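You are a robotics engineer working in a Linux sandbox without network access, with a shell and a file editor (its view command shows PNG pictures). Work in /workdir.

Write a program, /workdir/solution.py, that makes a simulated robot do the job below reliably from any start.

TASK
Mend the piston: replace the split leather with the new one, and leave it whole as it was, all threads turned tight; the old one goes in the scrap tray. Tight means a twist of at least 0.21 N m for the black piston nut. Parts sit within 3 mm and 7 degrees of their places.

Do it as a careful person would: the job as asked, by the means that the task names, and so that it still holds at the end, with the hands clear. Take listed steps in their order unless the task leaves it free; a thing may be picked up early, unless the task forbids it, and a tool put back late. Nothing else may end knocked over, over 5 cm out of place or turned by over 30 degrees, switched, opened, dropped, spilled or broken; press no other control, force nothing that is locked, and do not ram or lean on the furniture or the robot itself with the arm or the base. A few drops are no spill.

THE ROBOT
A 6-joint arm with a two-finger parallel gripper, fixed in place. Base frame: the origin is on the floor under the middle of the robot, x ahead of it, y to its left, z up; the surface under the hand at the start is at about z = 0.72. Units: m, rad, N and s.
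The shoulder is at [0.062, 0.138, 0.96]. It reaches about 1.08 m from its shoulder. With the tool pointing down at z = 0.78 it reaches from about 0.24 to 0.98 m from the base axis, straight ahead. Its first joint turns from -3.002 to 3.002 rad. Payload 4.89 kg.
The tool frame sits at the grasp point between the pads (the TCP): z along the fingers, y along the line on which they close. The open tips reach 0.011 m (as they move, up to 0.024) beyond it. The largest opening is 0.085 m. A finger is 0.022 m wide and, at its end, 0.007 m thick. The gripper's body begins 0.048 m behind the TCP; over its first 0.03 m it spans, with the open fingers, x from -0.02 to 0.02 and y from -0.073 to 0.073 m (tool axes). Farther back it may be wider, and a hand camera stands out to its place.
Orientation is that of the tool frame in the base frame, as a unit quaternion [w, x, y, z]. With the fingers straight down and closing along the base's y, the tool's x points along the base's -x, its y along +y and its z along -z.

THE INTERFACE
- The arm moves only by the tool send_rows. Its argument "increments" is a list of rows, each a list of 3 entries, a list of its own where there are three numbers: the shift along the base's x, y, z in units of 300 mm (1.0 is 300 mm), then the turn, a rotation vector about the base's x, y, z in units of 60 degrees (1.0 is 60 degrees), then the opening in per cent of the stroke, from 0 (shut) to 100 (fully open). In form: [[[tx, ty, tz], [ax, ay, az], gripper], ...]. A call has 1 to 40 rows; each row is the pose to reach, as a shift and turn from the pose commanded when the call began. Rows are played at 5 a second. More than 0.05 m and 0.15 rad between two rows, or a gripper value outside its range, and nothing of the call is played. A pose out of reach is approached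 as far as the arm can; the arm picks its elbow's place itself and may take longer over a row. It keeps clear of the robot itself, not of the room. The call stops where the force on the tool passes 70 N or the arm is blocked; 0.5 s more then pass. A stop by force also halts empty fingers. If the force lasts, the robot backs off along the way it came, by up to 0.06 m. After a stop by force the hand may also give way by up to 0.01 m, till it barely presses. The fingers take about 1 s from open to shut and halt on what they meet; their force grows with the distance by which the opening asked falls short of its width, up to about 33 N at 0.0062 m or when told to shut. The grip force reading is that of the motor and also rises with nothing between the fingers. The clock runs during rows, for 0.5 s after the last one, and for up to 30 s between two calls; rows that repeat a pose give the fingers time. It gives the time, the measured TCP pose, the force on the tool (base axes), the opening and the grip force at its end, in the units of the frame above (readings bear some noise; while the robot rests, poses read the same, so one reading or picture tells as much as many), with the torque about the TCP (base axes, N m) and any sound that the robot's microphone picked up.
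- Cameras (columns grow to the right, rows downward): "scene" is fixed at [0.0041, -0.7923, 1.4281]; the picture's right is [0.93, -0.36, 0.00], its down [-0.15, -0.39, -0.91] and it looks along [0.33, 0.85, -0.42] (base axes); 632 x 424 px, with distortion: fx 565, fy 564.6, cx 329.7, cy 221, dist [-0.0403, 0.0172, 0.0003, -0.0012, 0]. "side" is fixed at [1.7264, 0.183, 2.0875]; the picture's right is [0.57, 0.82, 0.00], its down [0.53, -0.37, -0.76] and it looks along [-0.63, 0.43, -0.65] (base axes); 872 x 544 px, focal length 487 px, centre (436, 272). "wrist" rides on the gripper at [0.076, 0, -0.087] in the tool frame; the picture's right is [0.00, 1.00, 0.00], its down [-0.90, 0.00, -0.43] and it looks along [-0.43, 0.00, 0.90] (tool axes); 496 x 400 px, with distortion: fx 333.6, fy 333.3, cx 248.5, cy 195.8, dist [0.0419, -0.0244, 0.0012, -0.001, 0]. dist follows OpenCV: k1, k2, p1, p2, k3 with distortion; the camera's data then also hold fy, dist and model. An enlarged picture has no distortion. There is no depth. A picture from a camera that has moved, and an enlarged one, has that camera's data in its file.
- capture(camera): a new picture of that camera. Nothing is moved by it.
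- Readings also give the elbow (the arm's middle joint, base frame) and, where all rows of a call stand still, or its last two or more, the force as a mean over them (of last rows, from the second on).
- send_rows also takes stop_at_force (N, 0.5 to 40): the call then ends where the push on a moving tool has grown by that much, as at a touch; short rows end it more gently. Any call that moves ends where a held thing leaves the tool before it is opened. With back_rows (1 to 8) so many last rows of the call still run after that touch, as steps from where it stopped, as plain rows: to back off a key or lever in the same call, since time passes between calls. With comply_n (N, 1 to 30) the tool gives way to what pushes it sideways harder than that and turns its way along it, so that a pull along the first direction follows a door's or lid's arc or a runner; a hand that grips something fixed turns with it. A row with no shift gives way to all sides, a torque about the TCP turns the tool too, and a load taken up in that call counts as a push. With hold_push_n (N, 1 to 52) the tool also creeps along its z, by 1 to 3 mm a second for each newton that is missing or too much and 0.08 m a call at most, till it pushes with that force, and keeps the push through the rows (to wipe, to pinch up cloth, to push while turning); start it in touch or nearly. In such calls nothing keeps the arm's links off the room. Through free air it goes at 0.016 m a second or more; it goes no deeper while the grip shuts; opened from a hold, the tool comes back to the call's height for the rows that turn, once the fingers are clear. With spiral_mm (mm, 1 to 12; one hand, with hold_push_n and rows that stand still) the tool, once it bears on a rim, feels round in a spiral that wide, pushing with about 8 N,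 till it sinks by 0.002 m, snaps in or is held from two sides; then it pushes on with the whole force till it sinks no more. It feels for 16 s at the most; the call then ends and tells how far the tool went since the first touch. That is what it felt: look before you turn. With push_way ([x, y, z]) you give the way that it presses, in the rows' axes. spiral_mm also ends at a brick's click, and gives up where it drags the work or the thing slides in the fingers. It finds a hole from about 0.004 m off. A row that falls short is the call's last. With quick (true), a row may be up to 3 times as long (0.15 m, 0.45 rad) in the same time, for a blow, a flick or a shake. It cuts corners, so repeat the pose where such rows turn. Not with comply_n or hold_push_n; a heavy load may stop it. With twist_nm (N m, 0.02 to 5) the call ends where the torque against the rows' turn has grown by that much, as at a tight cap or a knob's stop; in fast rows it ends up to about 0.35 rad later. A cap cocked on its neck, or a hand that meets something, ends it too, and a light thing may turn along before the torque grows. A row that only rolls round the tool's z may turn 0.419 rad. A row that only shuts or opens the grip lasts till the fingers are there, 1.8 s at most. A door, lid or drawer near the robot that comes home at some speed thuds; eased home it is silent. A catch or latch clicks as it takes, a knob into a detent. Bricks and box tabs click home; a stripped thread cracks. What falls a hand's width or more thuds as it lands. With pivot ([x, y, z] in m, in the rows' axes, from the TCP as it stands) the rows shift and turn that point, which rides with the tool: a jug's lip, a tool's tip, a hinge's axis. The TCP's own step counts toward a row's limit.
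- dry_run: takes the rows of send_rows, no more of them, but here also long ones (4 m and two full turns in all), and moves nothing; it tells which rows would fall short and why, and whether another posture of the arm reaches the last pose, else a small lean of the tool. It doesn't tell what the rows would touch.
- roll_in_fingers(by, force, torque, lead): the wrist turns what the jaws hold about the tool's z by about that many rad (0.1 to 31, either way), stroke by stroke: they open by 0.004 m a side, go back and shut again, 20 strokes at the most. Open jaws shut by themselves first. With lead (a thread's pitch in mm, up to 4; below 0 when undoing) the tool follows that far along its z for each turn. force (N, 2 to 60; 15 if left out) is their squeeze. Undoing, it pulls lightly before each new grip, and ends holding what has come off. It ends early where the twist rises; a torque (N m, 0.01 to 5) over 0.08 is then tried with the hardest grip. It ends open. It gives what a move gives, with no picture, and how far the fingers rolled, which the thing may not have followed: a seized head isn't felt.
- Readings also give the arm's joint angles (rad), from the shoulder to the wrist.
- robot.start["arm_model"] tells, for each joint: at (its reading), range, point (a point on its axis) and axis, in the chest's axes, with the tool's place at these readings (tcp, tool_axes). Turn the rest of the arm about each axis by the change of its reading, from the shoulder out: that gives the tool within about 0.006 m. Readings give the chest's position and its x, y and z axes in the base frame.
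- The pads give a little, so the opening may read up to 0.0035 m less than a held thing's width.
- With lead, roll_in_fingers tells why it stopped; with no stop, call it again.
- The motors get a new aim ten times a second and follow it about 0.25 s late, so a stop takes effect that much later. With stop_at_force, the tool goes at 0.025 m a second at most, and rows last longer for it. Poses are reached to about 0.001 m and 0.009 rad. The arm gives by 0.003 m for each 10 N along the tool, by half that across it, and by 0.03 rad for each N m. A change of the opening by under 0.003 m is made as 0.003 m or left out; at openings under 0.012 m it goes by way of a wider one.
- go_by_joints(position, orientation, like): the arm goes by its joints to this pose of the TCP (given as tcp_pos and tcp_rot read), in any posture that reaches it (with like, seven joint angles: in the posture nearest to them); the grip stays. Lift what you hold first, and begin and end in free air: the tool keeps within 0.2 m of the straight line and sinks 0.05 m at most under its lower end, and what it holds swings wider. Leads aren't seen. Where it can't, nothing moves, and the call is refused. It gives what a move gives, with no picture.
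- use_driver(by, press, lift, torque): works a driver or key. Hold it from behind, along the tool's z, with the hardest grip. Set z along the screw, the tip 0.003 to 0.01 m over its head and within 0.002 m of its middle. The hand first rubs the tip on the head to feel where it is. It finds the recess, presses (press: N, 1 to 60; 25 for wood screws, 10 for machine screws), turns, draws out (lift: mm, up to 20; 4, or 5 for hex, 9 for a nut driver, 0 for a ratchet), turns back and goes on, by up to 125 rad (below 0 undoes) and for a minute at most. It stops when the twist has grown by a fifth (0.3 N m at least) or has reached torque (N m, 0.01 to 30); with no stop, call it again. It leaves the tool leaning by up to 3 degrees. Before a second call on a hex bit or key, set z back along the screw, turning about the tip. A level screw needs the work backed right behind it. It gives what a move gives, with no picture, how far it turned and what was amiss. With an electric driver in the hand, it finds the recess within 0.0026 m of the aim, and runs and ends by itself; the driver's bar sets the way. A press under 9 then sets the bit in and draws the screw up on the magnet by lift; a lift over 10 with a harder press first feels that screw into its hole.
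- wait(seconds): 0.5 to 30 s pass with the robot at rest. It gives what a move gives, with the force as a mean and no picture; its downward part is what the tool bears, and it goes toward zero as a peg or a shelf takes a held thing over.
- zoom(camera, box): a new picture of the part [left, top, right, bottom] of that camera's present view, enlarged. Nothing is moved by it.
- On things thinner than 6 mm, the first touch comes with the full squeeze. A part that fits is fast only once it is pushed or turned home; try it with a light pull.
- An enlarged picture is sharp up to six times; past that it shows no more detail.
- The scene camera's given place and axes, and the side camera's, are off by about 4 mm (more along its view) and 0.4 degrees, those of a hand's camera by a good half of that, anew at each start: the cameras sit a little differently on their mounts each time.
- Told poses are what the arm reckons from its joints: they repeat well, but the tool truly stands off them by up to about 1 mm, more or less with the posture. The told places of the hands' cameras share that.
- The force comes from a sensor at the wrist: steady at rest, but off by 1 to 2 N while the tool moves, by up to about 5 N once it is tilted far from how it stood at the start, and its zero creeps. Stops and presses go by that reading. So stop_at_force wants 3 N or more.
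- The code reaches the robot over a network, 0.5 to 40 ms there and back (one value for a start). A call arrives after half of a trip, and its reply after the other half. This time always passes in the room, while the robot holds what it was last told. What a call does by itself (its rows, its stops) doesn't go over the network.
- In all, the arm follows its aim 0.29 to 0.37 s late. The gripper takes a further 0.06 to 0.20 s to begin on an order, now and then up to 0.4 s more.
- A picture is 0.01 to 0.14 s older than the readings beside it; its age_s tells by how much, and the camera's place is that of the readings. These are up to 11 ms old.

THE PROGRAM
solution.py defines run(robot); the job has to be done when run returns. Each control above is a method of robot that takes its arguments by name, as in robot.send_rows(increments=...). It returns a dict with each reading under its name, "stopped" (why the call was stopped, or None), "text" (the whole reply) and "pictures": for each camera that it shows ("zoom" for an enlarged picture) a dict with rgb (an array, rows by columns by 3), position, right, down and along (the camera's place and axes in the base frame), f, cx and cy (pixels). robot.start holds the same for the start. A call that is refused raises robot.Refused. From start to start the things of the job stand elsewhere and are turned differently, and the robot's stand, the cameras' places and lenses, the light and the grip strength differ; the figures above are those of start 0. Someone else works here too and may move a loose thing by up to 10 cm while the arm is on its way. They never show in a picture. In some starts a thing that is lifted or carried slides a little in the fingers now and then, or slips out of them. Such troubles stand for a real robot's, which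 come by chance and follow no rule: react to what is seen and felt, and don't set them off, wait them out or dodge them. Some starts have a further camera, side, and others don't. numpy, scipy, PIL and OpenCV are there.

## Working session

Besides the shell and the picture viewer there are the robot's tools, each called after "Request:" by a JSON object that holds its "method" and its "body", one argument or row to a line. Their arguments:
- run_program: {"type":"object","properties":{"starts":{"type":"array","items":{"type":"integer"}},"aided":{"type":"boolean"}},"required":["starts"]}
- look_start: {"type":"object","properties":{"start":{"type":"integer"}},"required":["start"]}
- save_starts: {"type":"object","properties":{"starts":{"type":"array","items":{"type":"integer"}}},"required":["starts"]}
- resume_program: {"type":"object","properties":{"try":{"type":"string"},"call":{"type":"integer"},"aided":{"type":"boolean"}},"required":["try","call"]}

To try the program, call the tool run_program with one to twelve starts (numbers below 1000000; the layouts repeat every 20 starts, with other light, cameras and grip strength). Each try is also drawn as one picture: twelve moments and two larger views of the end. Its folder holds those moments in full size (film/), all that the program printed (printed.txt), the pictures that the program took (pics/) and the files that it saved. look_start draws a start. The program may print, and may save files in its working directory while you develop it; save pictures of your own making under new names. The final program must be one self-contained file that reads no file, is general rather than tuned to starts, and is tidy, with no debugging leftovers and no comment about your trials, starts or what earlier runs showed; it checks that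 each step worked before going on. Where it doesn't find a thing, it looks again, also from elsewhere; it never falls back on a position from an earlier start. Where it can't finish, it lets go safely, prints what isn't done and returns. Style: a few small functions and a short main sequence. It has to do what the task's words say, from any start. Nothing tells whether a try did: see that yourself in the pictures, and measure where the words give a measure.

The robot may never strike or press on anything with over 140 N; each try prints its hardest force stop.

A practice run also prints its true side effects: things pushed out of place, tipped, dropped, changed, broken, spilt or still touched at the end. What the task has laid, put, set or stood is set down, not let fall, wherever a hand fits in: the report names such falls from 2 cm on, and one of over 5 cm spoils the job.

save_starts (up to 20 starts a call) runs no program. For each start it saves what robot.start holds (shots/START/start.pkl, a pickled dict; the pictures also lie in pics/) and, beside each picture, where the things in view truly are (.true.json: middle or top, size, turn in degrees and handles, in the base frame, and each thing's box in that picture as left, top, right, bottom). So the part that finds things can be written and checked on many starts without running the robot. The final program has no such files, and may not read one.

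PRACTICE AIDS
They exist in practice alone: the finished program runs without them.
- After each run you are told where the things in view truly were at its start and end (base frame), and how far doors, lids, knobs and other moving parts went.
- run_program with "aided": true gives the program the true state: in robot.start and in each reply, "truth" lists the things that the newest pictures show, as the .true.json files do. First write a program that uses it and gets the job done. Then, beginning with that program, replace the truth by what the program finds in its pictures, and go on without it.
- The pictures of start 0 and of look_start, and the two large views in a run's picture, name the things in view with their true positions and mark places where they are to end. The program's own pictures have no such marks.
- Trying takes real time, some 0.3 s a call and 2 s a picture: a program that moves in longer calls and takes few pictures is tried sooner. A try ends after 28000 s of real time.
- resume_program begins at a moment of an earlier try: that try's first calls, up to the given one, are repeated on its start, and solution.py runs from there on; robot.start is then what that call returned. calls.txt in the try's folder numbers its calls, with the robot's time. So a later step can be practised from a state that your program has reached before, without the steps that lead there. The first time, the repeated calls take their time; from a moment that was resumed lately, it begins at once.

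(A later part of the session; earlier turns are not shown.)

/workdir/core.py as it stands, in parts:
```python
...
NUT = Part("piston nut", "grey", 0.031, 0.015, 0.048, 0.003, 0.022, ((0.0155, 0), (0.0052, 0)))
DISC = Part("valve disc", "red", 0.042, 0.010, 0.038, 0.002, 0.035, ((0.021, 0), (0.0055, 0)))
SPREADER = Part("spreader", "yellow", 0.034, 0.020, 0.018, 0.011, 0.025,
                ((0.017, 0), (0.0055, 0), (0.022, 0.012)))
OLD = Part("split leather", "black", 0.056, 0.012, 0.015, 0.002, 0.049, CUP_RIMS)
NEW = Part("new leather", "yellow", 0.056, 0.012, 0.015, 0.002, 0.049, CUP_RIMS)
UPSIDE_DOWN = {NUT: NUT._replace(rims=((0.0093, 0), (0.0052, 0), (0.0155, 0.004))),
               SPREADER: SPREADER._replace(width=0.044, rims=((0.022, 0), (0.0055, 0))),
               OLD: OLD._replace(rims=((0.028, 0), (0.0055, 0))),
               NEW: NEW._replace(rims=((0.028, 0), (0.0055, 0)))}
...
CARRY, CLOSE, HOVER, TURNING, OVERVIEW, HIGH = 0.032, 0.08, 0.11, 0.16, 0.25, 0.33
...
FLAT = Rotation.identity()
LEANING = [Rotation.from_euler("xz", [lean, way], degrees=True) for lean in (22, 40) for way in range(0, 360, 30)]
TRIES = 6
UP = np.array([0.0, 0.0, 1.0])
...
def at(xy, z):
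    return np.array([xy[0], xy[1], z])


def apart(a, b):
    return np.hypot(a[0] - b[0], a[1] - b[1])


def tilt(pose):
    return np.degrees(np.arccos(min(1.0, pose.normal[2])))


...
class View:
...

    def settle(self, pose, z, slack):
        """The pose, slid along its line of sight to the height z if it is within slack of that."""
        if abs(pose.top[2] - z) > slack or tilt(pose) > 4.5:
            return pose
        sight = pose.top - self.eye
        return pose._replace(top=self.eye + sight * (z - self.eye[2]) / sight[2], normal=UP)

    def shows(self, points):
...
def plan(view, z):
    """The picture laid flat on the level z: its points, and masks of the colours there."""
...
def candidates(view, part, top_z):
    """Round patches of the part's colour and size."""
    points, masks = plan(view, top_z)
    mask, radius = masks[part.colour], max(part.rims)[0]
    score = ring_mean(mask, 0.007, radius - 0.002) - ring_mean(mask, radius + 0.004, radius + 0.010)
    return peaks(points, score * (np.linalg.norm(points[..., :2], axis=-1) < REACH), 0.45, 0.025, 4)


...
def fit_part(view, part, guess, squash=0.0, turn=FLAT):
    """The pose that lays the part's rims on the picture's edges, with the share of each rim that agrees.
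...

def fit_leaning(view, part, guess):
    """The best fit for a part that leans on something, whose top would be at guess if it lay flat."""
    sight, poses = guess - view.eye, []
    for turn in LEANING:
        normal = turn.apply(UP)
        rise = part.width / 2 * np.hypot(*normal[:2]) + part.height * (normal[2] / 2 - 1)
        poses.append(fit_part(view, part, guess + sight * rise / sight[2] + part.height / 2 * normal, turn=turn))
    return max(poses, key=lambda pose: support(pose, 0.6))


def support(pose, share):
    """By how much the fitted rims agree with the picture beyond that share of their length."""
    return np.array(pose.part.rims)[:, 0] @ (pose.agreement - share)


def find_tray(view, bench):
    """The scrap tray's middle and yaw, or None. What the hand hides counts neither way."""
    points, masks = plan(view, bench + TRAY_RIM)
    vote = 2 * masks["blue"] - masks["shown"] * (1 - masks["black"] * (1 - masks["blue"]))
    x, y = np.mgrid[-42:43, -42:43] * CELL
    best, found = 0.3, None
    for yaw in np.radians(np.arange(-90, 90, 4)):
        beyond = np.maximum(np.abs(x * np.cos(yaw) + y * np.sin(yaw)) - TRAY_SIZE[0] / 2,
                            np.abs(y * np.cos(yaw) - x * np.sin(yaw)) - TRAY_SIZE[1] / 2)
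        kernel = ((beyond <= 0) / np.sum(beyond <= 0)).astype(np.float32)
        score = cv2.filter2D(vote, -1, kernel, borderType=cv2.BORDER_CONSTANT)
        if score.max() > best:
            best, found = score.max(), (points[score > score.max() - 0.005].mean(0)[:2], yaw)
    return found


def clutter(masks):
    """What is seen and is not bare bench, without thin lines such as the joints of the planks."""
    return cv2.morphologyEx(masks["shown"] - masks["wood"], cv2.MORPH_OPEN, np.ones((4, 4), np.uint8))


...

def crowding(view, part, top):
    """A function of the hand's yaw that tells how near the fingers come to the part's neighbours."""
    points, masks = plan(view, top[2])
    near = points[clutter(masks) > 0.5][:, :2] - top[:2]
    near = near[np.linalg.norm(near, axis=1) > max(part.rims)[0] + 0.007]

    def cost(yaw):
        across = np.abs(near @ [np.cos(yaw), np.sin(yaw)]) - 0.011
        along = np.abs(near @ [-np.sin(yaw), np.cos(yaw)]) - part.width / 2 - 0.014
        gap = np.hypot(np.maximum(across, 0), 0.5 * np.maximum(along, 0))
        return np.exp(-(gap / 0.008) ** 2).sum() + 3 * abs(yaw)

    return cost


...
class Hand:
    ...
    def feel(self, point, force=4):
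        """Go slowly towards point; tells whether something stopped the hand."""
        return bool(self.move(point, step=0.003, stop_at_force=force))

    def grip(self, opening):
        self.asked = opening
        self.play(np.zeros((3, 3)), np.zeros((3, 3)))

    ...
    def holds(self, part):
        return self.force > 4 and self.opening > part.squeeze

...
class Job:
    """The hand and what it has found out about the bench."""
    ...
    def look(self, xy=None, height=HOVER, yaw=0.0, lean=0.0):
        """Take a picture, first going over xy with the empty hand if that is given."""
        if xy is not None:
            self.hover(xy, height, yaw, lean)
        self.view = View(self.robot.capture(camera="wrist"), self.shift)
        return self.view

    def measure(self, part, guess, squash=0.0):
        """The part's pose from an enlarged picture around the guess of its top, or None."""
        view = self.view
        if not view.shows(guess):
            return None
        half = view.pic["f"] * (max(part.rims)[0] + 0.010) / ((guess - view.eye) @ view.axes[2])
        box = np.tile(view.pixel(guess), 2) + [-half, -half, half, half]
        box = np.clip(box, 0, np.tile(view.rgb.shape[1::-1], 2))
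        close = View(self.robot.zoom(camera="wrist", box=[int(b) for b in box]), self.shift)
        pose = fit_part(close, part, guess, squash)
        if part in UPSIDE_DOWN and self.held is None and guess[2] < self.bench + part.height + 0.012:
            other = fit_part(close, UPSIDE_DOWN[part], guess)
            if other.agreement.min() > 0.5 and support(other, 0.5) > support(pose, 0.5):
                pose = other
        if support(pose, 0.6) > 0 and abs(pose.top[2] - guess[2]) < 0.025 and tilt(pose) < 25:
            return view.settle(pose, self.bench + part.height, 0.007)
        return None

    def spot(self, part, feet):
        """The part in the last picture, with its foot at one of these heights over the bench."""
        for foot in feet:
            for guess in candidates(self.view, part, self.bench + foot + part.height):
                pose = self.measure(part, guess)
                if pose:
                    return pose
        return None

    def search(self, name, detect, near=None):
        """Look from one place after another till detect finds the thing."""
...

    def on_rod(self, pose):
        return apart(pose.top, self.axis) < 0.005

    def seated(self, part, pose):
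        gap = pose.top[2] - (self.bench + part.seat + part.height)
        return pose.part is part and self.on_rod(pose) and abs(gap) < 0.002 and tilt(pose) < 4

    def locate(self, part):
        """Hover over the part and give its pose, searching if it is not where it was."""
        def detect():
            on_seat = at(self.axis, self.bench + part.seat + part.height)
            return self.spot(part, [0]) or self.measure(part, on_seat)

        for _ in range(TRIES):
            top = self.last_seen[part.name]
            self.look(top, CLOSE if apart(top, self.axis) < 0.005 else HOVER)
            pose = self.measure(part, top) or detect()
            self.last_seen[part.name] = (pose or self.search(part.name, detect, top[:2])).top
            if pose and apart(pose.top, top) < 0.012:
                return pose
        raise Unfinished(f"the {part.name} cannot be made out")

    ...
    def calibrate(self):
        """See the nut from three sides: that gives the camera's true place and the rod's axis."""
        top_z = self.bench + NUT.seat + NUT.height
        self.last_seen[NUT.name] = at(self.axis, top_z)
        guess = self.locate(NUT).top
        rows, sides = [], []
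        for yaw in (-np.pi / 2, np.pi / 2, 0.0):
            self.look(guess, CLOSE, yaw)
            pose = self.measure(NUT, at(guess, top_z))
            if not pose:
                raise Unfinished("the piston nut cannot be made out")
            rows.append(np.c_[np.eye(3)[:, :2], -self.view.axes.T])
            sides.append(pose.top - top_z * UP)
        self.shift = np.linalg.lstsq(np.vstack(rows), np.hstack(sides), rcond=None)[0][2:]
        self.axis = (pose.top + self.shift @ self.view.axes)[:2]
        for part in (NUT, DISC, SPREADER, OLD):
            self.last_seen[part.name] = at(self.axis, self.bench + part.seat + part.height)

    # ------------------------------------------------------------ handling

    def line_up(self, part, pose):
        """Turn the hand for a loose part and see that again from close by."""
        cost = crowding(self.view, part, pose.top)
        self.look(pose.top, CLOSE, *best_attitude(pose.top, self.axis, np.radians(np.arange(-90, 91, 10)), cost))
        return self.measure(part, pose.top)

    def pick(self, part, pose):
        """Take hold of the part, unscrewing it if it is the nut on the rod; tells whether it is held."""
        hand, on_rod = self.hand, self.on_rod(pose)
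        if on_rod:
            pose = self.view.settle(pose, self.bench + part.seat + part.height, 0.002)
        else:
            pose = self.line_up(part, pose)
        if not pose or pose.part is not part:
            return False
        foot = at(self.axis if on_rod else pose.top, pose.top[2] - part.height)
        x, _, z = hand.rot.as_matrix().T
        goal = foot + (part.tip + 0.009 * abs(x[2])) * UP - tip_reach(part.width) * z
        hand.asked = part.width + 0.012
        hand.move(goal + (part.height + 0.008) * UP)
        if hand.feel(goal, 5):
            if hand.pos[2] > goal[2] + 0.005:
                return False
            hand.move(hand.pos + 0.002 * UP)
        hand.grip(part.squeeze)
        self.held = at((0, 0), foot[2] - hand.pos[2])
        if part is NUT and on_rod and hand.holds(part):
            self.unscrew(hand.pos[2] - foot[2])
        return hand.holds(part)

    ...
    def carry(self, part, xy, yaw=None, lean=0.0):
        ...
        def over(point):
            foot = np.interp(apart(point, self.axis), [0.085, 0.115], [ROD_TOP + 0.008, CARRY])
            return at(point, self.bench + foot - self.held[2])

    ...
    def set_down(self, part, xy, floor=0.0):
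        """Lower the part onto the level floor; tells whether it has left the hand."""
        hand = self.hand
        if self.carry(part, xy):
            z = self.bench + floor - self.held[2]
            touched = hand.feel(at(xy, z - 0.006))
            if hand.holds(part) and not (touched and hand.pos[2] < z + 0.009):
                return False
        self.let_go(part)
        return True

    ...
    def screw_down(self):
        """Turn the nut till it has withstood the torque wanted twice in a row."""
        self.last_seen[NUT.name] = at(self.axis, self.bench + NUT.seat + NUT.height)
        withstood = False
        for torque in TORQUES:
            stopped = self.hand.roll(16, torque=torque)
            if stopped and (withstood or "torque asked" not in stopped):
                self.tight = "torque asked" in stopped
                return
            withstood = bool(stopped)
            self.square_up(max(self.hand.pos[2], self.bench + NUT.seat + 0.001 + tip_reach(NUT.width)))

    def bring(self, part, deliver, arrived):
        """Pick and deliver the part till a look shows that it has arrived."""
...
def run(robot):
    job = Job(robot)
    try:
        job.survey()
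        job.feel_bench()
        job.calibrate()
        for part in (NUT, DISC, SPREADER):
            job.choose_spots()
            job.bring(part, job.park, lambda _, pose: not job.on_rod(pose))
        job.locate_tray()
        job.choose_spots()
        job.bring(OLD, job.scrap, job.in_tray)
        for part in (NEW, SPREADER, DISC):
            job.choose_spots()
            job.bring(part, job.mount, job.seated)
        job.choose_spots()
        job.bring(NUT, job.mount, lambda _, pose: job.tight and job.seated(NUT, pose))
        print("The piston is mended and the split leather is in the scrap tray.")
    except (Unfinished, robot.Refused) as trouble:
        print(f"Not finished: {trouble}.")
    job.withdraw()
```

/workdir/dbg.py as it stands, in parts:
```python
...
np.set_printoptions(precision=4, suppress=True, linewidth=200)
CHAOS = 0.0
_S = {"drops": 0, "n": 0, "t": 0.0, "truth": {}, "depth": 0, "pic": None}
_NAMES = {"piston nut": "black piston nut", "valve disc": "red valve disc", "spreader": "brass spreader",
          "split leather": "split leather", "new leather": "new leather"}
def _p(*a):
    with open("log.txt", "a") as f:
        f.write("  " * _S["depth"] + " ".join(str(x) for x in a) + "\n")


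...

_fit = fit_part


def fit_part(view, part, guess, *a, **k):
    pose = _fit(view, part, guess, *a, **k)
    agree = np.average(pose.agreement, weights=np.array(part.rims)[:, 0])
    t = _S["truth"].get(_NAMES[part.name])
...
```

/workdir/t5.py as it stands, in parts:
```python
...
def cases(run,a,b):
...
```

```bash
cd /workdir && cat runs/01[89]_*/log.txt runs/02*/log.txt runs/030*/log.txt | grep "truetilt=1[78]" | sed -e 's/^ *//' -e 's/guess=[^]]*]//' -e 's/sq=[^ ]*//' | awk '{a=$0; sub(/.*agree=/,"",a); if (a+0>0.6) print}' | cut -c1-170 | head -50
```

```text
flipfit piston nut  top=[0.5433 0.0507 0.7429] n=[ 2.9 -0.2] agree=0.64  err(mm)=[-3.   0.7  8.4] truetilt=180
flipfit piston nut  top=[0.5461 0.0507 0.7362] n=[ 0.6 -0.3] agree=0.65  err(mm)=[0.  0.8 1.7] truetilt=180
flipfit piston nut  top=[0.5448 0.0477 0.742 ] n=[0.8 2.6] agree=0.68  err(mm)=[-1.3 -2.7  7.5] truetilt=180
flipfit piston nut  top=[0.5461 0.0528 0.7384] n=[-0.3 -0.5] agree=0.94  err(mm)=[0.1 2.8 3.9] truetilt=180
flipfit piston nut  top=[0.5459 0.0507 0.7366] n=[-0.6 -0.2] agree=0.93  err(mm)=[-0.   0.7  2.1] truetilt=180
flipfit piston nut  top=[0.5455 0.0508 0.7375] n=[ 0.7 -0.2] agree=0.84  err(mm)=[-0.6  0.8  3. ] truetilt=180
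flipfit new leather  top=[0.7691 0.1875 0.7297] n=[-0.3 -0. ] agree=0.91  err(mm)=[ 1.1 -0.5 -2.3] truetilt=180
flipfit new leather  top=[0.769  0.1875 0.7295] n=[-0.1  0.1] agree=0.90  err(mm)=[ 1.1 -0.5 -2.5] truetilt=180
flipfit new leather  top=[0.7691 0.1876 0.7295] n=[-0.1  0. ] agree=0.91  err(mm)=[ 1.1 -0.4 -2.5] truetilt=180
flipfit spreader  top=[0.6477 0.425  0.7405] n=[-0.1 -0. ] agree=1.00  err(mm)=[ 1.7 -0.   0.5] truetilt=180
flipfit spreader  top=[0.6476 0.4251 0.7405] n=[-0.1 -0. ] agree=1.00  err(mm)=[1.6 0.1 0.5] truetilt=180
flipfit spreader  top=[0.6475 0.4255 0.7404] n=[-0.2 -0. ] agree=0.99  err(mm)=[1.5 0.5 0.4] truetilt=180
flipfit spreader  top=[0.724  0.3557 0.7405] n=[-0.2 -0. ] agree=1.00  err(mm)=[ 1.1 -0.3  0.5] truetilt=180
flipfit spreader  top=[0.7244 0.3556 0.7406] n=[-0.2 -0. ] agree=1.00  err(mm)=[ 1.5 -0.4  0.6] truetilt=180
flipfit spreader  top=[0.724  0.3555 0.7405] n=[-0.1 -0.1] agree=1.00  err(mm)=[ 1.  -0.5  0.5] truetilt=180
flipfit spreader  top=[0.7191 0.3526 0.7405] n=[-0.1 -0. ] agree=1.00  err(mm)=[ 1.1 -0.4  0.5] truetilt=180
flipfit spreader  top=[0.7192 0.3526 0.7407] n=[-0.1 -0.1] agree=1.00  err(mm)=[ 1.2 -0.4  0.7] truetilt=180
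flipfit spreader  top=[0.7192 0.3524 0.7405] n=[-0.1 -0. ] agree=1.00  err(mm)=[ 1.2 -0.6  0.5] truetilt=180
flipfit spreader  top=[0.7198 0.352  0.7406] n=[-0.2  0. ] agree=1.00  err(mm)=[ 1.8 -0.   0.6] truetilt=180
flipfit spreader  top=[0.7196 0.3519 0.7405] n=[-0.1  0. ] agree=1.00  err(mm)=[ 1.6 -0.1  0.5] truetilt=180
flipfit spreader  top=[0.7195 0.3517 0.7404] n=[-0.2 -0.1] agree=1.00  err(mm)=[ 1.6 -0.3  0.4] truetilt=180
flipfit spreader  top=[0.719  0.352  0.7406] n=[-0.1 -0. ] agree=1.00  err(mm)=[1.  0.  0.6] truetilt=180
flipfit spreader  top=[0.719  0.3517 0.7406] n=[-0.1  0. ] agree=1.00  err(mm)=[ 1.  -0.3  0.6] truetilt=180
flipfit spreader  top=[0.7188 0.3517 0.7406] n=[-0.1 -0.1] agree=1.00  err(mm)=[ 0.9 -0.3  0.6] truetilt=180
flipfit spreader  top=[0.719  0.352  0.7405] n=[-0.1  0.1] agree=1.00  err(mm)=[ 1.  -0.   0.5] truetilt=180
flipfit spreader  top=[0.7191 0.352  0.7406] n=[-0.2 -0. ] agree=1.00  err(mm)=[1.1 0.  0.6] truetilt=180
flipfit spreader  top=[0.7189 0.3518 0.7405] n=[-0.2 -0.1] agree=1.00  err(mm)=[ 1.  -0.1  0.5] truetilt=180
flipfit spreader  top=[0.7191 0.3534 0.7405] n=[-0.2  0.1] agree=1.00  err(mm)=[ 1.1 -0.6  0.5] truetilt=180
flipfit spreader  top=[0.7193 0.3536 0.7405] n=[-0.1 -0. ] agree=1.00  err(mm)=[ 1.3 -0.4  0.5] truetilt=180
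flipfit new leather  top=[0.4378 0.3025 0.7324] n=[-5.8  0. ] agree=0.63  err(mm)=[ 0.4 -0.5  0.4] truetilt=180
flipfit new leather  top=[0.4378 0.3024 0.7326] n=[-5.3  0.9] agree=0.64  err(mm)=[ 0.3 -0.7  0.6] truetilt=180
fit new leather  top=[0.5262 0.3605 0.7321] n=[-0.1 -0.1] agree=0.98  err(mm)=[88.2 57.5  0.1] truetilt=180
flipfit new leather  top=[0.5284 0.3606 0.7176] n=[-12.3  -0.3] agree=0.67  err(mm)=[ 91.7  57.6 -14.2] truetilt=180
fit new leather  top=[0.5259 0.3604 0.7324] n=[-0.2 -0.1] agree=0.99  err(mm)=[87.9 57.4  0.4] truetilt=180
fit new leather  top=[0.5255 0.3606 0.7328] n=[-0. -0.] agree=0.93  err(mm)=[87.5 57.6  0.8] truetilt=180
fit new leather  top=[0.6306 0.3195 0.801 ] n=[0.2 0.1] agree=0.92  err(mm)=[192.6  16.5  69. ] truetilt=180
fit new leather  top=[0.63   0.3196 0.7476] n=[-0.1 -0.2] agree=0.91  err(mm)=[192.   16.6  15.6] truetilt=180
flipfit spreader  top=[0.4341 0.2    0.7401] n=[-0.2 -0.1] agree=1.00  err(mm)=[ 0.1 -0.   0.1] truetilt=180
flipfit spreader  top=[0.434  0.2001 0.7404] n=[-0.1 -0. ] agree=1.00  err(mm)=[-0.   0.1  0.4] truetilt=180
flipfit spreader  top=[0.4338 0.1999 0.7405] n=[-0.1 -0.1] agree=1.00  err(mm)=[-0.2 -0.   0.5] truetilt=180
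flipfit spreader  top=[0.4349 0.3484 0.7404] n=[-0.  -0.1] agree=0.98  err(mm)=[  0.9 148.4   0.4] truetilt=180
flipfit spreader  top=[0.4353 0.3487 0.7403] n=[-0.1 -0.1] agree=1.00  err(mm)=[  1.4 148.7   0.3] truetilt=180
flipfit spreader  top=[0.4351 0.3486 0.7401] n=[-0.2 -0.1] agree=1.00  err(mm)=[  1.1 148.6   0.1] truetilt=180
flipfit spreader  top=[0.436  0.3484 0.7405] n=[-0.1 -0.1] agree=0.99  err(mm)=[  2.  148.4   0.5] truetilt=180
flipfit spreader  top=[0.4362 0.3484 0.7404] n=[-0.  -0.1] agree=1.00  err(mm)=[  2.2 148.4   0.4] truetilt=180
flipfit spreader  top=[0.436  0.3482 0.7403] n=[-0.2 -0.1] agree=1.00  err(mm)=[  2.  148.2   0.3] truetilt=180
flipfit spreader  top=[0.4352 0.349  0.7403] n=[-0.1 -0. ] agree=0.98  err(mm)=[  1.2 149.    0.3] truetilt=180
flipfit spreader  top=[0.4354 0.349  0.7405] n=[-0.1 -0.2] agree=1.00  err(mm)=[  1.5 149.    0.5] truetilt=180
flipfit spreader  top=[0.4352 0.3485 0.7403] n=[-0.1 -0.1] agree=1.00  err(mm)=[  1.2 148.6   0.3] truetilt=180
flipfit spreader  top=[0.4353 0.3486 0.7404] n=[-0.1 -0.1] agree=1.00  err(mm)=[  1.3 148.6   0.4] truetilt=180
```

```bash
cd /workdir && python - <<'E'
s=open('core.py').read()
def rep(a,b):
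    global s
    assert s.count(a)==1,(s.count(a),a)
    s=s.replace(a,b)
a=s.index('def fit_leaning'); b=s.index('def support(')
s=s[:a]+s[b:]
rep('''def find_tray(view, bench):''','''def fit_loose(view, part, guess):
    """Fit a part on the bench. One that has fallen may be upside down, lie on another or lean on something."""
    sight = guess - view.eye
    middle = guess - sight * part.height / 2 / sight[2]

    def fit(shape, turn, lift):
        normal = turn.apply(UP)
        rise = lift + part.width / 2 * np.hypot(*normal[:2])
        return fit_part(view, shape, middle + sight * rise / sight[2] + part.height / 2 * normal, turn=turn)

    upright = fit_part(view, part, guess)
    flipped = [fit_part(view, UPSIDE_DOWN[part], guess)] if part in UPSIDE_DOWN else []
    fallen = (fit(pose.part, turn, lift) for pose in [upright] + flipped for turn, lift in FALLEN)
    for poses in ([upright] + flipped, fallen):
        best = max(poses, key=lambda pose: support(pose, 0.5))
        if support(best, 0.78) > 0:
            return best
    return upright


def find_tray(view, bench):''')
rep('''LEANING = [Rotation.from_euler("xz", [lean, way], degrees=True) for lean in (22, 40) for way in range(0, 360, 30)]
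''','''FALLEN = [(FLAT, 0.012)] + [(Rotation.from_euler("xz", [lean, way], degrees=True), 0)
                            for lean in (22, 40) for way in range(0, 360, 30)]  # turns and lifts off the bench
''')
rep('''        pose = fit_part(close, part, guess, squash)
        if part in UPSIDE_DOWN and self.held is None and guess[2] < self.bench + part.height + 0.012:
            other = fit_part(close, UPSIDE_DOWN[part], guess)
            if other.agreement.min() > 0.5 and support(other, 0.5) > support(pose, 0.5):
                pose = other
        if support(pose, 0.6) > 0 and abs(pose.top[2] - guess[2]) < 0.025 and tilt(pose) < 25:
''','''        if loose:
            pose = fit_loose(close, part, view.on_level(guess, self.bench + part.height))
        else:
            pose = fit_part(close, part, guess, squash)
        if support(pose, 0.6) > 0 and abs(pose.top[2] - guess[2]) < 0.03:
''')
open('core.py','w').write(s)
E
grep -n "measure(\|\.spot(" core.py
```

```text
424:    def measure(self, part, guess, squash=0.0):
445:                pose = self.measure(part, guess)
474:            return self.spot(part, [0]) or self.measure(part, on_seat)
479:            pose = self.measure(part, top) or detect()
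501:        self.axis = self.search("piston", lambda: self.spot(NUT, [NUT.seat])).top[:2]
502:        self.last_seen[NEW.name] = self.search(NEW.name, lambda: self.spot(NEW, [0]), self.axis).top
526:            pose = self.measure(NUT, at(guess, top_z))
542:        return self.measure(part, pose.top)
662:        return self.measure(part, self.hand.pos + self.held + part.height * UP, squash)
```

```bash
cd /workdir && python - <<'E'
s=open('core.py').read()
def rep(a,b):
    global s
    assert s.count(a)==1,(s.count(a),a)
    s=s.replace(a,b)
a=s.index('def fit_loose'); b=s.index('def find_tray(')
s=s[:a]+'''def fit_loose(view, part, guess, bench):
    """Fit a part on the bench. One that has fallen may be upside down, lie on another or lean on something."""
    def fit(shape, turn, lift):
        normal = turn.apply(UP)
        z = bench + lift + part.width / 2 * np.hypot(*normal[:2]) + part.height * normal[2]
        return fit_part(view, shape, view.on_level(guess, z), turn=turn)

    for starts in ([(FLAT, 0)], FALLEN):
        poses = [fit(shape, *start) for shape in {part, UPSIDE_DOWN.get(part, part)} for start in starts]
        best = max(poses, key=lambda pose: support(pose, 0.5))
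        if support(best, 0.78) > 0:
            return best
    return fit(part, FLAT, 0)


'''+s[b:]
rep('''        if loose:
            pose = fit_loose(close, part, view.on_level(guess, self.bench + part.height))
        else:
            pose = fit_part(close, part, guess, squash)
        if support(pose, 0.6) > 0 and abs(pose.top[2] - guess[2]) < 0.03:
''','''        pose = fit_loose(close, part, guess, self.bench) if loose else fit_part(close, part, guess, squash)
        if support(pose, 0.6) > 0 and abs(pose.top[2] - guess[2]) < 0.025:
''')
rep('def measure(self, part, guess, squash=0.0):','def measure(self, part, guess, loose=False, squash=0.0):')
rep('''    def settle(self, pose, z, slack):''','''    def on_level(self, point, z):
        """Where the line of sight through the point meets the level z."""
        sight = point - self.eye
        return self.eye + sight * (z - self.eye[2]) / sight[2]

    def settle(self, pose, z, slack):''')
rep('''        sight = pose.top - self.eye
        return pose._replace(top=self.eye + sight * (z - self.eye[2]) / sight[2], normal=UP)
''','''        return pose._replace(top=self.on_level(pose.top, z), normal=UP)
''')
rep('''    def spot(self, part, feet):
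        """The part in the last picture, with its foot at one of these heights over the bench."""
        for foot in feet:
            for guess in candidates(self.view, part, self.bench + foot + part.height):
                pose = self.measure(part, guess)
                if pose:
                    return pose
        return None
''','''    def spot(self, part, foot=0.0):
        """The part's pose in the last picture, with its foot at that height over the bench, or None."""
        guesses = candidates(self.view, part, self.bench + foot + part.height)
        return next(filter(None, (self.measure(part, guess, loose=not foot) for guess in guesses)), None)
''')
rep('''        def detect():
            on_seat = at(self.axis, self.bench + part.seat + part.height)
            return self.spot(part, [0]) or self.measure(part, on_seat)

        for _ in range(TRIES):
            top = self.last_seen[part.name]
            self.look(top, CLOSE if apart(top, self.axis) < 0.005 else HOVER)
            pose = self.measure(part, top) or detect()
            self.last_seen[part.name] = (pose or self.search(part.name, detect, top[:2])).top
''','''        for _ in range(TRIES):
            top = self.last_seen[part.name]
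            by_rod = apart(top, self.axis) < 0.03
            self.look(top, CLOSE if by_rod else HOVER)
            pose = (by_rod and self.measure(part, self.seat_top(part))
                    or self.measure(part, top, loose=not by_rod) or self.spot(part))
            self.last_seen[part.name] = (pose or self.search(part.name, lambda: self.spot(part), top[:2])).top
''')
rep('''    def on_rod(self, pose):''','''    def seat_top(self, part):
        """Where the part's top is when it is assembled."""
        return at(self.axis, self.bench + part.seat + part.height)

    def on_rod(self, pose):''')
rep('''        gap = pose.top[2] - (self.bench + part.seat + part.height)
''','''        gap = pose.top[2] - self.seat_top(part)[2]
''')
rep('''    def locate(self, part):''','''    def parked(self, _, pose):
        return any(apart(pose.top, spot) < 0.015 for spot in self.spots)

    def locate(self, part):''')
rep("self.spot(NUT, [NUT.seat])","self.spot(NUT, NUT.seat)")
rep("self.spot(NEW, [0])","self.spot(NEW)")
rep('''        top_z = self.bench + NUT.seat + NUT.height
        self.last_seen[NUT.name] = at(self.axis, top_z)
''','''        top_z = self.seat_top(NUT)[2]
        self.last_seen[NUT.name] = self.seat_top(NUT)
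''')
rep('''            self.last_seen[part.name] = at(self.axis, self.bench + part.seat + part.height)

''','''            self.last_seen[part.name] = self.seat_top(part)

''')
rep('''        self.last_seen[NUT.name] = at(self.axis, self.bench + NUT.seat + NUT.height)
''','''        self.last_seen[NUT.name] = self.seat_top(NUT)
''')
rep("pose = self.view.settle(pose, self.bench + part.seat + part.height, 0.002)","pose = self.view.settle(pose, self.seat_top(part)[2], 0.002)")
rep("        return self.measure(part, pose.top)\n","        return self.measure(part, pose.top, loose=True)\n")
rep("part.height * UP, squash)","part.height * UP, squash=squash)")
# leaning grips
rep('''def crowding(view, part, top):
    """A function of the hand's yaw that tells how near the fingers come to the part's neighbours."""
    points, masks = plan(view, top[2])
    near = points[clutter(masks) > 0.5][:, :2] - top[:2]
''','''def awkwardness(view, pose):
    """A function of the hand's yaw that grows where the fingers come near other things or meet the part askew."""
    part = pose.part
    points, masks = plan(view, pose.top[2])
    near = points[clutter(masks) > 0.5][:, :2] - pose.top[:2]
''')
rep('''        across = np.abs(near @ [np.cos(yaw), np.sin(yaw)]) - 0.011
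        along = np.abs(near @ [-np.sin(yaw), np.cos(yaw)]) - part.width / 2 - 0.014
        gap = np.hypot(np.maximum(across, 0), 0.5 * np.maximum(along, 0))
        return np.exp(-(gap / 0.008) ** 2).sum() + 3 * abs(yaw)
''','''        closing = np.array([-np.sin(yaw), np.cos(yaw)])
        across = np.abs(near @ [np.cos(yaw), np.sin(yaw)]) - 0.011
        along = np.abs(near @ closing) - part.width / 2 - 0.014
        gap = np.hypot(np.maximum(across, 0), 0.5 * np.maximum(along, 0))
        return np.exp(-(gap / 0.008) ** 2).sum() + 3 * abs(yaw) + 3000 * (pose.normal[:2] @ closing) ** 2
''')
rep("cost = crowding(self.view, part, pose.top)","cost = awkwardness(self.view, pose)")
rep('''        foot = at(self.axis if on_rod else pose.top, pose.top[2] - part.height)
''','''        middle = pose.top - part.height / 2 * pose.normal
        foot = at(self.axis if on_rod else middle, middle[2] - part.height / 2)
''')
rep('''        self.held = at((0, 0), foot[2] - hand.pos[2])
''','''        self.held = at((0, 0), foot[2] - part.width / 2 * np.hypot(*pose.normal[:2]) - hand.pos[2])
''')
rep("[0.085, 0.115]","[0.055, 0.085]")
rep('''            z = self.bench + floor - self.held[2]
            touched = hand.feel(at(xy, z - 0.006))
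            if hand.holds(part) and not (touched and hand.pos[2] < z + 0.009):
''','''            touched = hand.feel(at(xy, self.bench + floor + 0.014))
            if hand.holds(part) and not (touched and hand.pos[2] + self.held[2] < self.bench + floor + 0.009):
''')
rep("job.bring(part, job.park, lambda _, pose: not job.on_rod(pose))","job.bring(part, job.park, job.parked)")
rep('''        print("The piston is mended''','''        job.bring(OLD, job.scrap, job.in_tray)
        print("The piston is mended''')
rep("TRIES = 6","TRIES = 8")
open('core.py','w').write(s)
E
cat > t7.py <<'E'
from t5 import *
for run,a,b in (('030_start33',83,125),('030_start34',138,175),('030_start39',149,151)):
    for c,v,p,g,true in cases(run,a,b):
        if g[2]>0.745: continue
        t0=time.time(); o=fit_loose(v,p,g,0.72)
        d=np.linalg.norm((g-true)[:2])
        if d<0.03 or support(o,0.6)>0: print(run,c,'flip' if o.part is not p else '    ','d%.3f'%d,'err',((o.top-p.height/2*o.normal-true)*1e3).round(1),'tilt %.0f'%tilt(o),o.normal[:2].round(2),o.agreement.round(2),'sup %.4f'%support(o,0.6),'%.1fs'%(time.time()-t0))
E
python t7.py
```

```text
030_start33 84      d0.006 err [0.6 0.6 0.2] tilt 38 [-0.32 -0.53] [0.99 1.  ] sup 0.0104 0.4s
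030_start33 87      d0.004 err [ 1.6  0.6 -0.5] tilt 38 [-0.32 -0.53] [0.99 1.  ] sup 0.0104 0.3s
030_start33 92      d0.006 err [ 1.4  0.6 -0.4] tilt 38 [-0.32 -0.53] [0.99 1.  ] sup 0.0104 0.3s
030_start33 96      d0.004 err [1.3 0.6 0.4] tilt 39 [-0.32 -0.54] [0.99 1.  ] sup 0.0104 0.3s
030_start33 100      d0.005 err [ 2.   0.1 -0.5] tilt 38 [-0.32 -0.53] [0.98 1.  ] sup 0.0101 0.3s
030_start33 104      d0.004 err [ 1.2  0.7 -0.1] tilt 39 [-0.32 -0.53] [0.97 1.  ] sup 0.0099 0.3s
030_start33 115      d0.003 err [ 1.2  1.1 -1.2] tilt 38 [-0.32 -0.53] [1. 1.] sup 0.0106 0.4s
030_start33 122      d0.002 err [ 1.3  0.6 -0.3] tilt 38 [-0.32 -0.53] [1. 1.] sup 0.0106 0.3s
030_start33 125      d0.002 err [0.7 0.7 0.1] tilt 38 [-0.32 -0.53] [0.99 1.  ] sup 0.0104 0.4s
030_start34 139      d0.005 err [  2.1  -4.5 -13.3] tilt 1 [ 0.01 -0.02] [0.42 0.36 0.4 ] sup -0.0122 0.9s
030_start34 145      d0.005 err [ 2.  -0.6 -0.3] tilt 37 [0.32 0.51] [0.92 0.98 1.  ] sup 0.0206 0.9s
030_start34 152      d0.006 err [ 2.  -0.8 -0.1] tilt 37 [0.32 0.51] [0.92 1.   0.99] sup 0.0211 0.8s
030_start34 159      d0.003 err [ 1.6 -0.1 -0.7] tilt 37 [0.31 0.51] [0.93 0.98 1.  ] sup 0.0209 0.9s
030_start34 163      d0.011 err [ 13.4  -5.7 -21.1] tilt 3 [-0.   -0.05] [0.39 0.37 0.41] sup -0.0128 0.9s
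030_start34 169      d0.007 err [ -3.3  -3.  -10.8] tilt 2 [0.01 0.03] [0.26 0.4  0.4 ] sup -0.0157 0.9s
030_start34 175      d0.012 err [ 1.4 -1.1 -0.4] tilt 37 [0.31 0.51] [0.9  0.97 0.97] sup 0.0195 0.9s
030_start39 150      d0.003 err [0.3 0.7 0.1] tilt 0 [ 0. -0.] [0.9  0.98 0.94] sup 0.0197 0.8s
030_start39 151      d0.004 err [0.3 0.6 0. ] tilt 0 [ 0. -0.] [0.9  0.98 0.97] sup 0.0198 0.9s
```

```bash
cd /workdir && cat > t8.py <<'E'
from t5 import *
for leans,step in (((15,28,40),20),((18,30,42),30),((15,25,35,45),20),((20,35,50),30)):
  core.FALLEN=[(FLAT,0.012)]+[(Rotation.from_euler("xz",[l,w],degrees=True),0) for l in leans for w in range(0,360,step)]
  print(leans,step)
  for run,a,b in (('030_start34',138,175),):
    for c,v,p,g,true in cases(run,a,b):
        d=np.linalg.norm((g-true)[:2])
        if c not in (139,163,169): continue
        t0=time.time(); o=fit_loose(v,p,g,0.72)
        ray=true-v.eye; ang=np.degrees(np.arccos(-ray@np.array([.31,.51,.8])/np.linalg.norm(ray)))
        print(run,c,'ang %.0f'%ang,'flip' if o.part is not p else '    ','d%.3f'%d,'err',((o.top-p.height/2*o.normal-true)*1e3).round(1),'tilt %.0f'%tilt(o),o.normal[:2].round(2),o.agreement.round(2),'sup %.4f'%support(o,0.6),'%.1fs'%(time.time()-t0))
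E
python t8.py
```

```text
(15, 28, 40) 20
030_start34 139 ang 69      d0.005 err [  2.1  -4.5 -13.3] tilt 1 [ 0.01 -0.02] [0.42 0.36 0.4 ] sup -0.0122 1.9s
030_start34 163 ang 69      d0.011 err [ 13.4  -5.7 -21.1] tilt 3 [-0.   -0.05] [0.39 0.37 0.41] sup -0.0128 1.7s
030_start34 169 ang 78      d0.007 err [ -3.3  -3.  -10.8] tilt 2 [0.01 0.03] [0.26 0.4  0.4 ] sup -0.0157 1.8s
(18, 30, 42) 30
030_start34 139 ang 69      d0.005 err [  2.1  -4.5 -13.3] tilt 1 [ 0.01 -0.02] [0.42 0.36 0.4 ] sup -0.0122 1.2s
030_start34 163 ang 69      d0.011 err [ 13.4  -5.7 -21.1] tilt 3 [-0.   -0.05] [0.39 0.37 0.41] sup -0.0128 1.2s
030_start34 169 ang 78      d0.007 err [ -3.3  -3.  -10.8] tilt 2 [0.01 0.03] [0.26 0.4  0.4 ] sup -0.0157 1.2s
(15, 25, 35, 45) 20
030_start34 139 ang 69      d0.005 err [  2.1  -4.5 -13.3] tilt 1 [ 0.01 -0.02] [0.42 0.36 0.4 ] sup -0.0122 2.3s
030_start34 163 ang 69      d0.011 err [ 13.4  -5.7 -21.1] tilt 3 [-0.   -0.05] [0.39 0.37 0.41] sup -0.0128 2.4s
030_start34 169 ang 78      d0.007 err [ -3.3  -3.  -10.8] tilt 2 [0.01 0.03] [0.26 0.4  0.4 ] sup -0.0157 2.3s
(20, 35, 50) 30
030_start34 139 ang 69      d0.005 err [  2.1  -4.5 -13.3] tilt 1 [ 0.01 -0.02] [0.42 0.36 0.4 ] sup -0.0122 1.3s
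030_start34 163 ang 69      d0.011 err [ 13.4  -5.7 -21.1] tilt 3 [-0.   -0.05] [0.39 0.37 0.41] sup -0.0128 1.2s
030_start34 169 ang 78      d0.007 err [ -3.3  -3.  -10.8] tilt 2 [0.01 0.03] [0.26 0.4  0.4 ] sup -0.0157 1.2s
```

```bash
cd /workdir && python - <<'E'
s=open('core.py').read()
a='''        """Turn the hand for a loose part and see that again from close by."""
'''
assert a in s
s=s.replace(a,'''        """Turn the hand for a loose part and see that again from close by, unless it leans and may show edge-on."""
''')
s=s.replace("        return self.measure(part, pose.top, loose=True)\n","        return pose if tilt(pose) > 10 else self.measure(part, pose.top, loose=True)\n")
open('core.py','w').write(s)
d=open('dbg.py').read()
d=d.replace('CHAOS = 0.0\n','CHAOS = 0.0\nLEAN = 0.0\n')
d=d.replace('''_fit = fit_part


def fit_part(view, part, guess, *a, **k):
    pose = _fit(view, part, guess, *a, **k)
''','''_carry = Job.carry


def _carry2(self, part, xy, *a, **k):
    rng = _S["rng"]
    if LEAN and _S["drops"] < 2 and rng.random() < LEAN:
        ang = rng.uniform(0, 2 * np.pi)
        u = np.array([np.cos(ang), np.sin(ang)])
        others = [(p, self.last_seen[p.name]) for p in (NUT, DISC, SPREADER, NEW)
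                  if p.name != part.name and apart(self.last_seen[p.name], self.axis) > 0.05]
        opts = [top[:2] + u * (p.width / 2 + rng.uniform(0.1, 0.5) * part.width / 2) for p, top in others]
        m, yaw = self.tray
        opts.append(m + np.array([-np.sin(yaw), np.cos(yaw)]) * np.sign(np.cos(yaw)) * (0.052 + rng.uniform(0.1, 0.5) * part.width / 2))
        goal = opts[rng.integers(len(opts))]
        _S["drops"] += 1
        _carry(self, part, goal)
        self.hand.grip(part.width + 0.012)
        _p("DROP: the held thing left the tool (lean test)")
        return False
    return _carry(self, part, xy, *a, **k)


Job.carry = _carry2
_fit, _loose = fit_part, fit_loose


def fit_loose(view, part, guess, bench):
    _S["quiet"] = True
    pose = _loose(view, part, guess, bench)
    _S["quiet"] = False
    return _report(pose.part, guess, pose)


def fit_part(view, part, guess, *a, **k):
    pose = _fit(view, part, guess, *a, **k)
    return pose if _S.get("quiet") else _report(part, guess, pose)


def _report(part, guess, pose):
''')
open('dbg.py','w').write(d)
E
cat > mk.sh <<'E'
#!/bin/bash
cd /workdir && cat core.py dbg.py | sed -e "s/^CHAOS = 0.0/CHAOS = ${1:-0.0}/" -e "s/^LEAN = 0.0/LEAN = ${2:-0.0}/" > solution.py && python -c "import solution" && echo built
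E
./mk.sh 0.0 0.3
```

```text
built
```

Request:
{"method": "run_program", "body": {
  "starts": [0,1,2,3,4,5,6,7],
  "aided": true
}}

```text
start 0: the program ran to its end; ended at 783 s after 314 calls; force stops 0; side effects: none; picture: runs/031_start0/film.png
truly, at the start (base frame, m): new leather middle [0.612, 0.242, 0.726], turned 106.0 degrees; brass spreader middle [0.78, 0.37, 0.748], turned -90.0 degrees; red valve disc middle [0.78, 0.37, 0.763], turned -90.0 degrees; black piston nut middle [0.78, 0.37, 0.775], turned -90.0 degrees; split leather middle [0.78, 0.37, 0.741], turned -90.0 degrees; scrap top [0.609, 0.011, 0.724], turned -94.0 degrees; scrap tray middle [0.609, 0.011, 0.731], turned -94.0 degrees
truly, at the end (base frame, m): new leather middle [0.78, 0.37, 0.741], turned 105.0 degrees; brass spreader middle [0.78, 0.37, 0.748], turned -44.0 degrees; red valve disc middle [0.78, 0.37, 0.763], turned -32.0 degrees; black piston nut middle [0.78, 0.37, 0.775], turned 51.0 degrees; split leather middle [0.607, 0.011, 0.73], turned -95.0 degrees; scrap top [0.609, 0.008, 0.724], turned -94.0 degrees; scrap tray middle [0.609, 0.008, 0.731], turned -94.0 degrees; bee house leaflet middle [0.851, -0.18, 0.853], turned 90.0 degrees
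The piston is mended and the split leather is in the scrap tray.
END t 783.5 calls 314 cpu 6.8

start 1: the program ran to its end; ended at 836 s after 317 calls; force stops 0; side effects: none; picture: runs/031_start1/film.png
truly, at the start (base frame, m): new leather middle [0.738, 0.199, 0.726], turned 83.0 degrees; brass spreader middle [0.68, 0.32, 0.748], turned -90.0 degrees; red valve disc middle [0.68, 0.32, 0.763], turned -90.0 degrees; black piston nut middle [0.68, 0.32, 0.775], turned -90.0 degrees; split leather middle [0.68, 0.32, 0.741], turned -90.0 degrees; scrap top [0.472, 0.039, 0.724], turned -88.0 degrees; scrap tray middle [0.472, 0.039, 0.731], turned -88.0 degrees
truly, at the end (base frame, m): new leather middle [0.681, 0.32, 0.741], turned 82.0 degrees; brass spreader middle [0.68, 0.32, 0.748], turned -100.0 degrees; red valve disc middle [0.68, 0.32, 0.763], turned -90.0 degrees; black piston nut middle [0.68, 0.32, 0.775], turned 80.0 degrees; split leather middle [0.47, 0.039, 0.73], turned -89.0 degrees; scrap top [0.473, 0.039, 0.724], turned -88.0 degrees; scrap tray middle [0.473, 0.039, 0.731], turned -88.0 degrees
The piston is mended and the split leather is in the scrap tray.
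END t 836.3 calls 317 cpu 6.5

start 2: the program ran to its end; ended at 769 s after 316 calls; force stops 0; side effects: none; picture: runs/031_start2/film.png
truly, at the start (base frame, m): new leather middle [0.857, 0.261, 0.726], turned 11.0 degrees; brass spreader middle [0.78, 0.42, 0.748], turned -90.0 degrees; red valve disc middle [0.78, 0.42, 0.763], turned -90.0 degrees; black piston nut middle [0.78, 0.42, 0.775], turned -90.0 degrees; split leather middle [0.78, 0.42, 0.741], turned -90.0 degrees; scrap top [0.644, 0.074, 0.724], turned -64.0 degrees; scrap tray middle [0.644, 0.074, 0.731], turned -64.0 degrees; bee house leaflet middle [0.851, -0.13, 0.853], turned 90.0 degrees
truly, at the end (base frame, m): new leather middle [0.78, 0.42, 0.741], turned 9.0 degrees; brass spreader middle [0.781, 0.42, 0.748], turned -98.0 degrees; red valve disc middle [0.78, 0.419, 0.763], turned -112.0 degrees; black piston nut middle [0.78, 0.42, 0.775], turned 57.0 degrees; split leather middle [0.644, 0.073, 0.73], turned -64.0 degrees; scrap top [0.644, 0.074, 0.724], turned -64.0 degrees; scrap tray middle [0.644, 0.074, 0.731], turned -64.0 degrees; bee house leaflet middle [0.858, -0.156, 0.853], turned 90.0 degrees
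The piston is mended and the split leather is in the scrap tray.
END t 768.6 calls 316 cpu 6.5

start 3: the program ran to its end; ended at 421 s after 182 calls; force stops 0; side effects: none; picture: runs/031_start3/film.png
truly, at the start (base frame, m): new leather middle [0.709, 0.223, 0.726], turned 157.0 degrees; brass spreader middle [0.68, 0.37, 0.748], turned -90.0 degrees; red valve disc middle [0.68, 0.37, 0.763], turned -90.0 degrees; black piston nut middle [0.68, 0.37, 0.775], turned -90.0 degrees; split leather middle [0.68, 0.37, 0.741], turned -90.0 degrees; scrap top [0.537, 0.107, 0.724], turned -111.0 degrees; scrap tray middle [0.537, 0.107, 0.731], turned -111.0 degrees
truly, at the end (base frame, m): new leather middle [0.709, 0.223, 0.726], turned 157.0 degrees; brass spreader middle [0.538, 0.177, 0.738], turned -21.0 degrees; red valve disc middle [0.55, 0.291, 0.725], turned -90.0 degrees; black piston nut middle [0.561, 0.37, 0.727], turned 61.0 degrees; split leather middle [0.68, 0.369, 0.741], turned -90.0 degrees; scrap top [0.535, 0.101, 0.724], turned -107.0 degrees; bee house leaflet middle [0.751, -0.18, 0.853], turned 90.0 degrees; bee house floor middle [0.978, -0.18, 0.783], turned 90.0 degrees; red roof middle [0.965, -0.371, 0.733], turned 180.0 degrees; short wall middle [0.965, -0.046, 0.771], turned 180.0 degrees; long wall middle [0.965, -0.018, 0.771], turned 180.0 degrees
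Not finished: the spreader is nowhere to be seen.
END t 421.1 calls 182 cpu 27.0

start 4: the program ran to its end; ended at 721 s after 285 calls; force stops 0; side effects: none; picture: runs/031_start4/film.png
truly, at the start (base frame, m): new leather middle [0.789, 0.253, 0.726], turned 129.0 degrees; brass spreader middle [0.68, 0.27, 0.748], turned -90.0 degrees; red valve disc middle [0.68, 0.27, 0.763], turned -90.0 degrees; black piston nut middle [0.68, 0.27, 0.775], turned -90.0 degrees; split leather middle [0.68, 0.27, 0.741], turned -90.0 degrees; scrap top [0.708, 0.042, 0.724], turned -123.0 degrees; bee house leaflet middle [0.751, -0.28, 0.853], turned 90.0 degrees; scrap tray middle [0.708, 0.042, 0.731], turned -123.0 degrees
truly, at the end (base frame, m): new leather middle [0.68, 0.269, 0.741], turned 130.0 degrees; brass spreader middle [0.68, 0.27, 0.748], turned -90.0 degrees; red valve disc middle [0.679, 0.27, 0.763], turned -128.0 degrees; black piston nut middle [0.68, 0.27, 0.775], turned 38.0 degrees; split leather middle [0.71, 0.042, 0.73], turned -124.0 degrees; scrap top [0.708, 0.042, 0.724], turned -123.0 degrees; scrap tray middle [0.708, 0.042, 0.731], turned -123.0 degrees; short wall middle [0.965, -0.034, 0.771], turned -180.0 degrees; wire guard middle [0.965, -0.062, 0.771], turned -180.0 degrees; short wall middle [0.965, -0.09, 0.771], turned -180.0 degrees; bee house leaflet middle [0.751, -0.28, 0.853], turned 90.0 degrees; long wall middle [0.965, -0.118, 0.771], turned -180.0 degrees; short wall middle [0.965, -0.146, 0.771], turned -180.0 degrees
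The piston is mended and the split leather is in the scrap tray.
END t 721.2 calls 285 cpu 5.6

start 5: the program ran to its end; ended at 796 s after 313 calls; force stops 0; side effects: none; picture: runs/031_start5/film.png
truly, at the start (base frame, m): new leather middle [0.698, 0.115, 0.726], turned 129.0 degrees; brass spreader middle [0.73, 0.27, 0.748], turned -90.0 degrees; red valve disc middle [0.73, 0.27, 0.763], turned -90.0 degrees; black piston nut middle [0.73, 0.27, 0.775], turned -90.0 degrees; split leather middle [0.73, 0.27, 0.741], turned -90.0 degrees; scrap top [0.586, -0.129, 0.724], turned -74.0 degrees; scrap tray middle [0.586, -0.129, 0.731], turned -74.0 degrees
truly, at the end (base frame, m): new leather middle [0.73, 0.27, 0.741], turned 129.0 degrees; red valve disc middle [0.73, 0.27, 0.763], turned -91.0 degrees; black piston nut middle [0.73, 0.27, 0.775], turned 101.0 degrees; split leather middle [0.585, -0.129, 0.73], turned -72.0 degrees; scrap top [0.586, -0.129, 0.724], turned -74.0 degrees; scrap tray middle [0.586, -0.129, 0.731], turned -74.0 degrees; bee house leaflet middle [0.801, -0.28, 0.853], turned 90.0 degrees
The piston is mended and the split leather is in the scrap tray.
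END t 796.4 calls 313 cpu 7.1

start 6: the program ran to its end; ended at 808 s after 320 calls; force stops 0; side effects: none; picture: runs/031_start6/film.png
truly, at the start (base frame, m): new leather middle [0.715, 0.172, 0.726], turned 47.0 degrees; brass spreader middle [0.73, 0.32, 0.748], turned -90.0 degrees; red valve disc middle [0.73, 0.32, 0.763], turned -90.0 degrees; black piston nut middle [0.73, 0.32, 0.775], turned -90.0 degrees; split leather middle [0.73, 0.32, 0.741], turned -90.0 degrees; scrap top [0.626, -0.057, 0.724], turned -102.0 degrees; scrap tray middle [0.626, -0.057, 0.731], turned -102.0 degrees; bee house leaflet middle [0.801, -0.23, 0.853], turned 90.0 degrees
truly, at the end (base frame, m): new leather middle [0.73, 0.32, 0.741], turned 46.0 degrees; brass spreader middle [0.73, 0.32, 0.748], turned -67.0 degrees; red valve disc middle [0.73, 0.32, 0.763], turned -93.0 degrees; black piston nut middle [0.73, 0.32, 0.775], turned 93.0 degrees; split leather middle [0.623, -0.057, 0.73], turned -98.0 degrees; scrap top [0.626, -0.057, 0.724], turned -102.0 degrees; scrap tray middle [0.626, -0.057, 0.731], turned -102.0 degrees; bee house leaflet middle [0.801, -0.23, 0.853], turned 90.0 degrees
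The piston is mended and the split leather is in the scrap tray.
END t 807.8 calls 320 cpu 7.3

start 7: the program ran to its end; ended at 427 s after 200 calls; force stops 0; side effects: none; picture: runs/031_start7/film.png
truly, at the start (base frame, m): new leather middle [0.733, 0.052, 0.726], turned -46.0 degrees; brass spreader middle [0.73, 0.22, 0.748], turned -90.0 degrees; red valve disc middle [0.73, 0.22, 0.763], turned -90.0 degrees; black piston nut middle [0.73, 0.22, 0.775], turned -90.0 degrees; split leather middle [0.73, 0.22, 0.741], turned -90.0 degrees; scrap top [0.618, -0.118, 0.724], turned -101.0 degrees; blue dripper middle [0.724, 0.442, 0.743], turned -90.0 degrees; red dripper middle [0.724, 0.488, 0.743], turned -90.0 degrees; blue dripper middle [0.768, 0.442, 0.743], turned -90.0 degrees; green dripper middle [0.768, 0.488, 0.743], turned -90.0 degrees; red dripper middle [0.812, 0.442, 0.743], turned -90.0 degrees; white stopper middle [0.812, 0.488, 0.739], turned -90.0 degrees
truly, at the end (base frame, m): new leather middle [0.733, 0.052, 0.726], turned -46.0 degrees; brass spreader middle [0.563, 0.296, 0.73], turned -90.0 degrees; red valve disc middle [0.566, 0.147, 0.725], turned -90.0 degrees; black piston nut middle [0.612, 0.219, 0.727], turned 27.0 degrees; split leather middle [0.589, 0.286, 0.739], turned -96.0 degrees; scrap top [0.618, -0.118, 0.724], turned -101.0 degrees; bee house leaflet middle [0.801, -0.33, 0.853], turned 90.0 degrees; scrap tray middle [0.618, -0.118, 0.731], turned -101.0 degrees; short wall middle [1.015, -0.196, 0.771], turned 180.0 degrees; long wall middle [1.015, -0.168, 0.771], turned 180.0 degrees; short wall middle [1.015, -0.14, 0.771], turned 180.0 degrees; wire guard middle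 [1.015, -0.112, 0.771], turned 180.0 degrees; short wall middle [1.015, -0.084, 0.771], turned 180.0 degrees; bee house floor middle [1.028, -0.33, 0.783], turned 90.0 degrees
Not finished: the split leather is nowhere to be seen.
END t 427.4 calls 200 cpu 41.5
```

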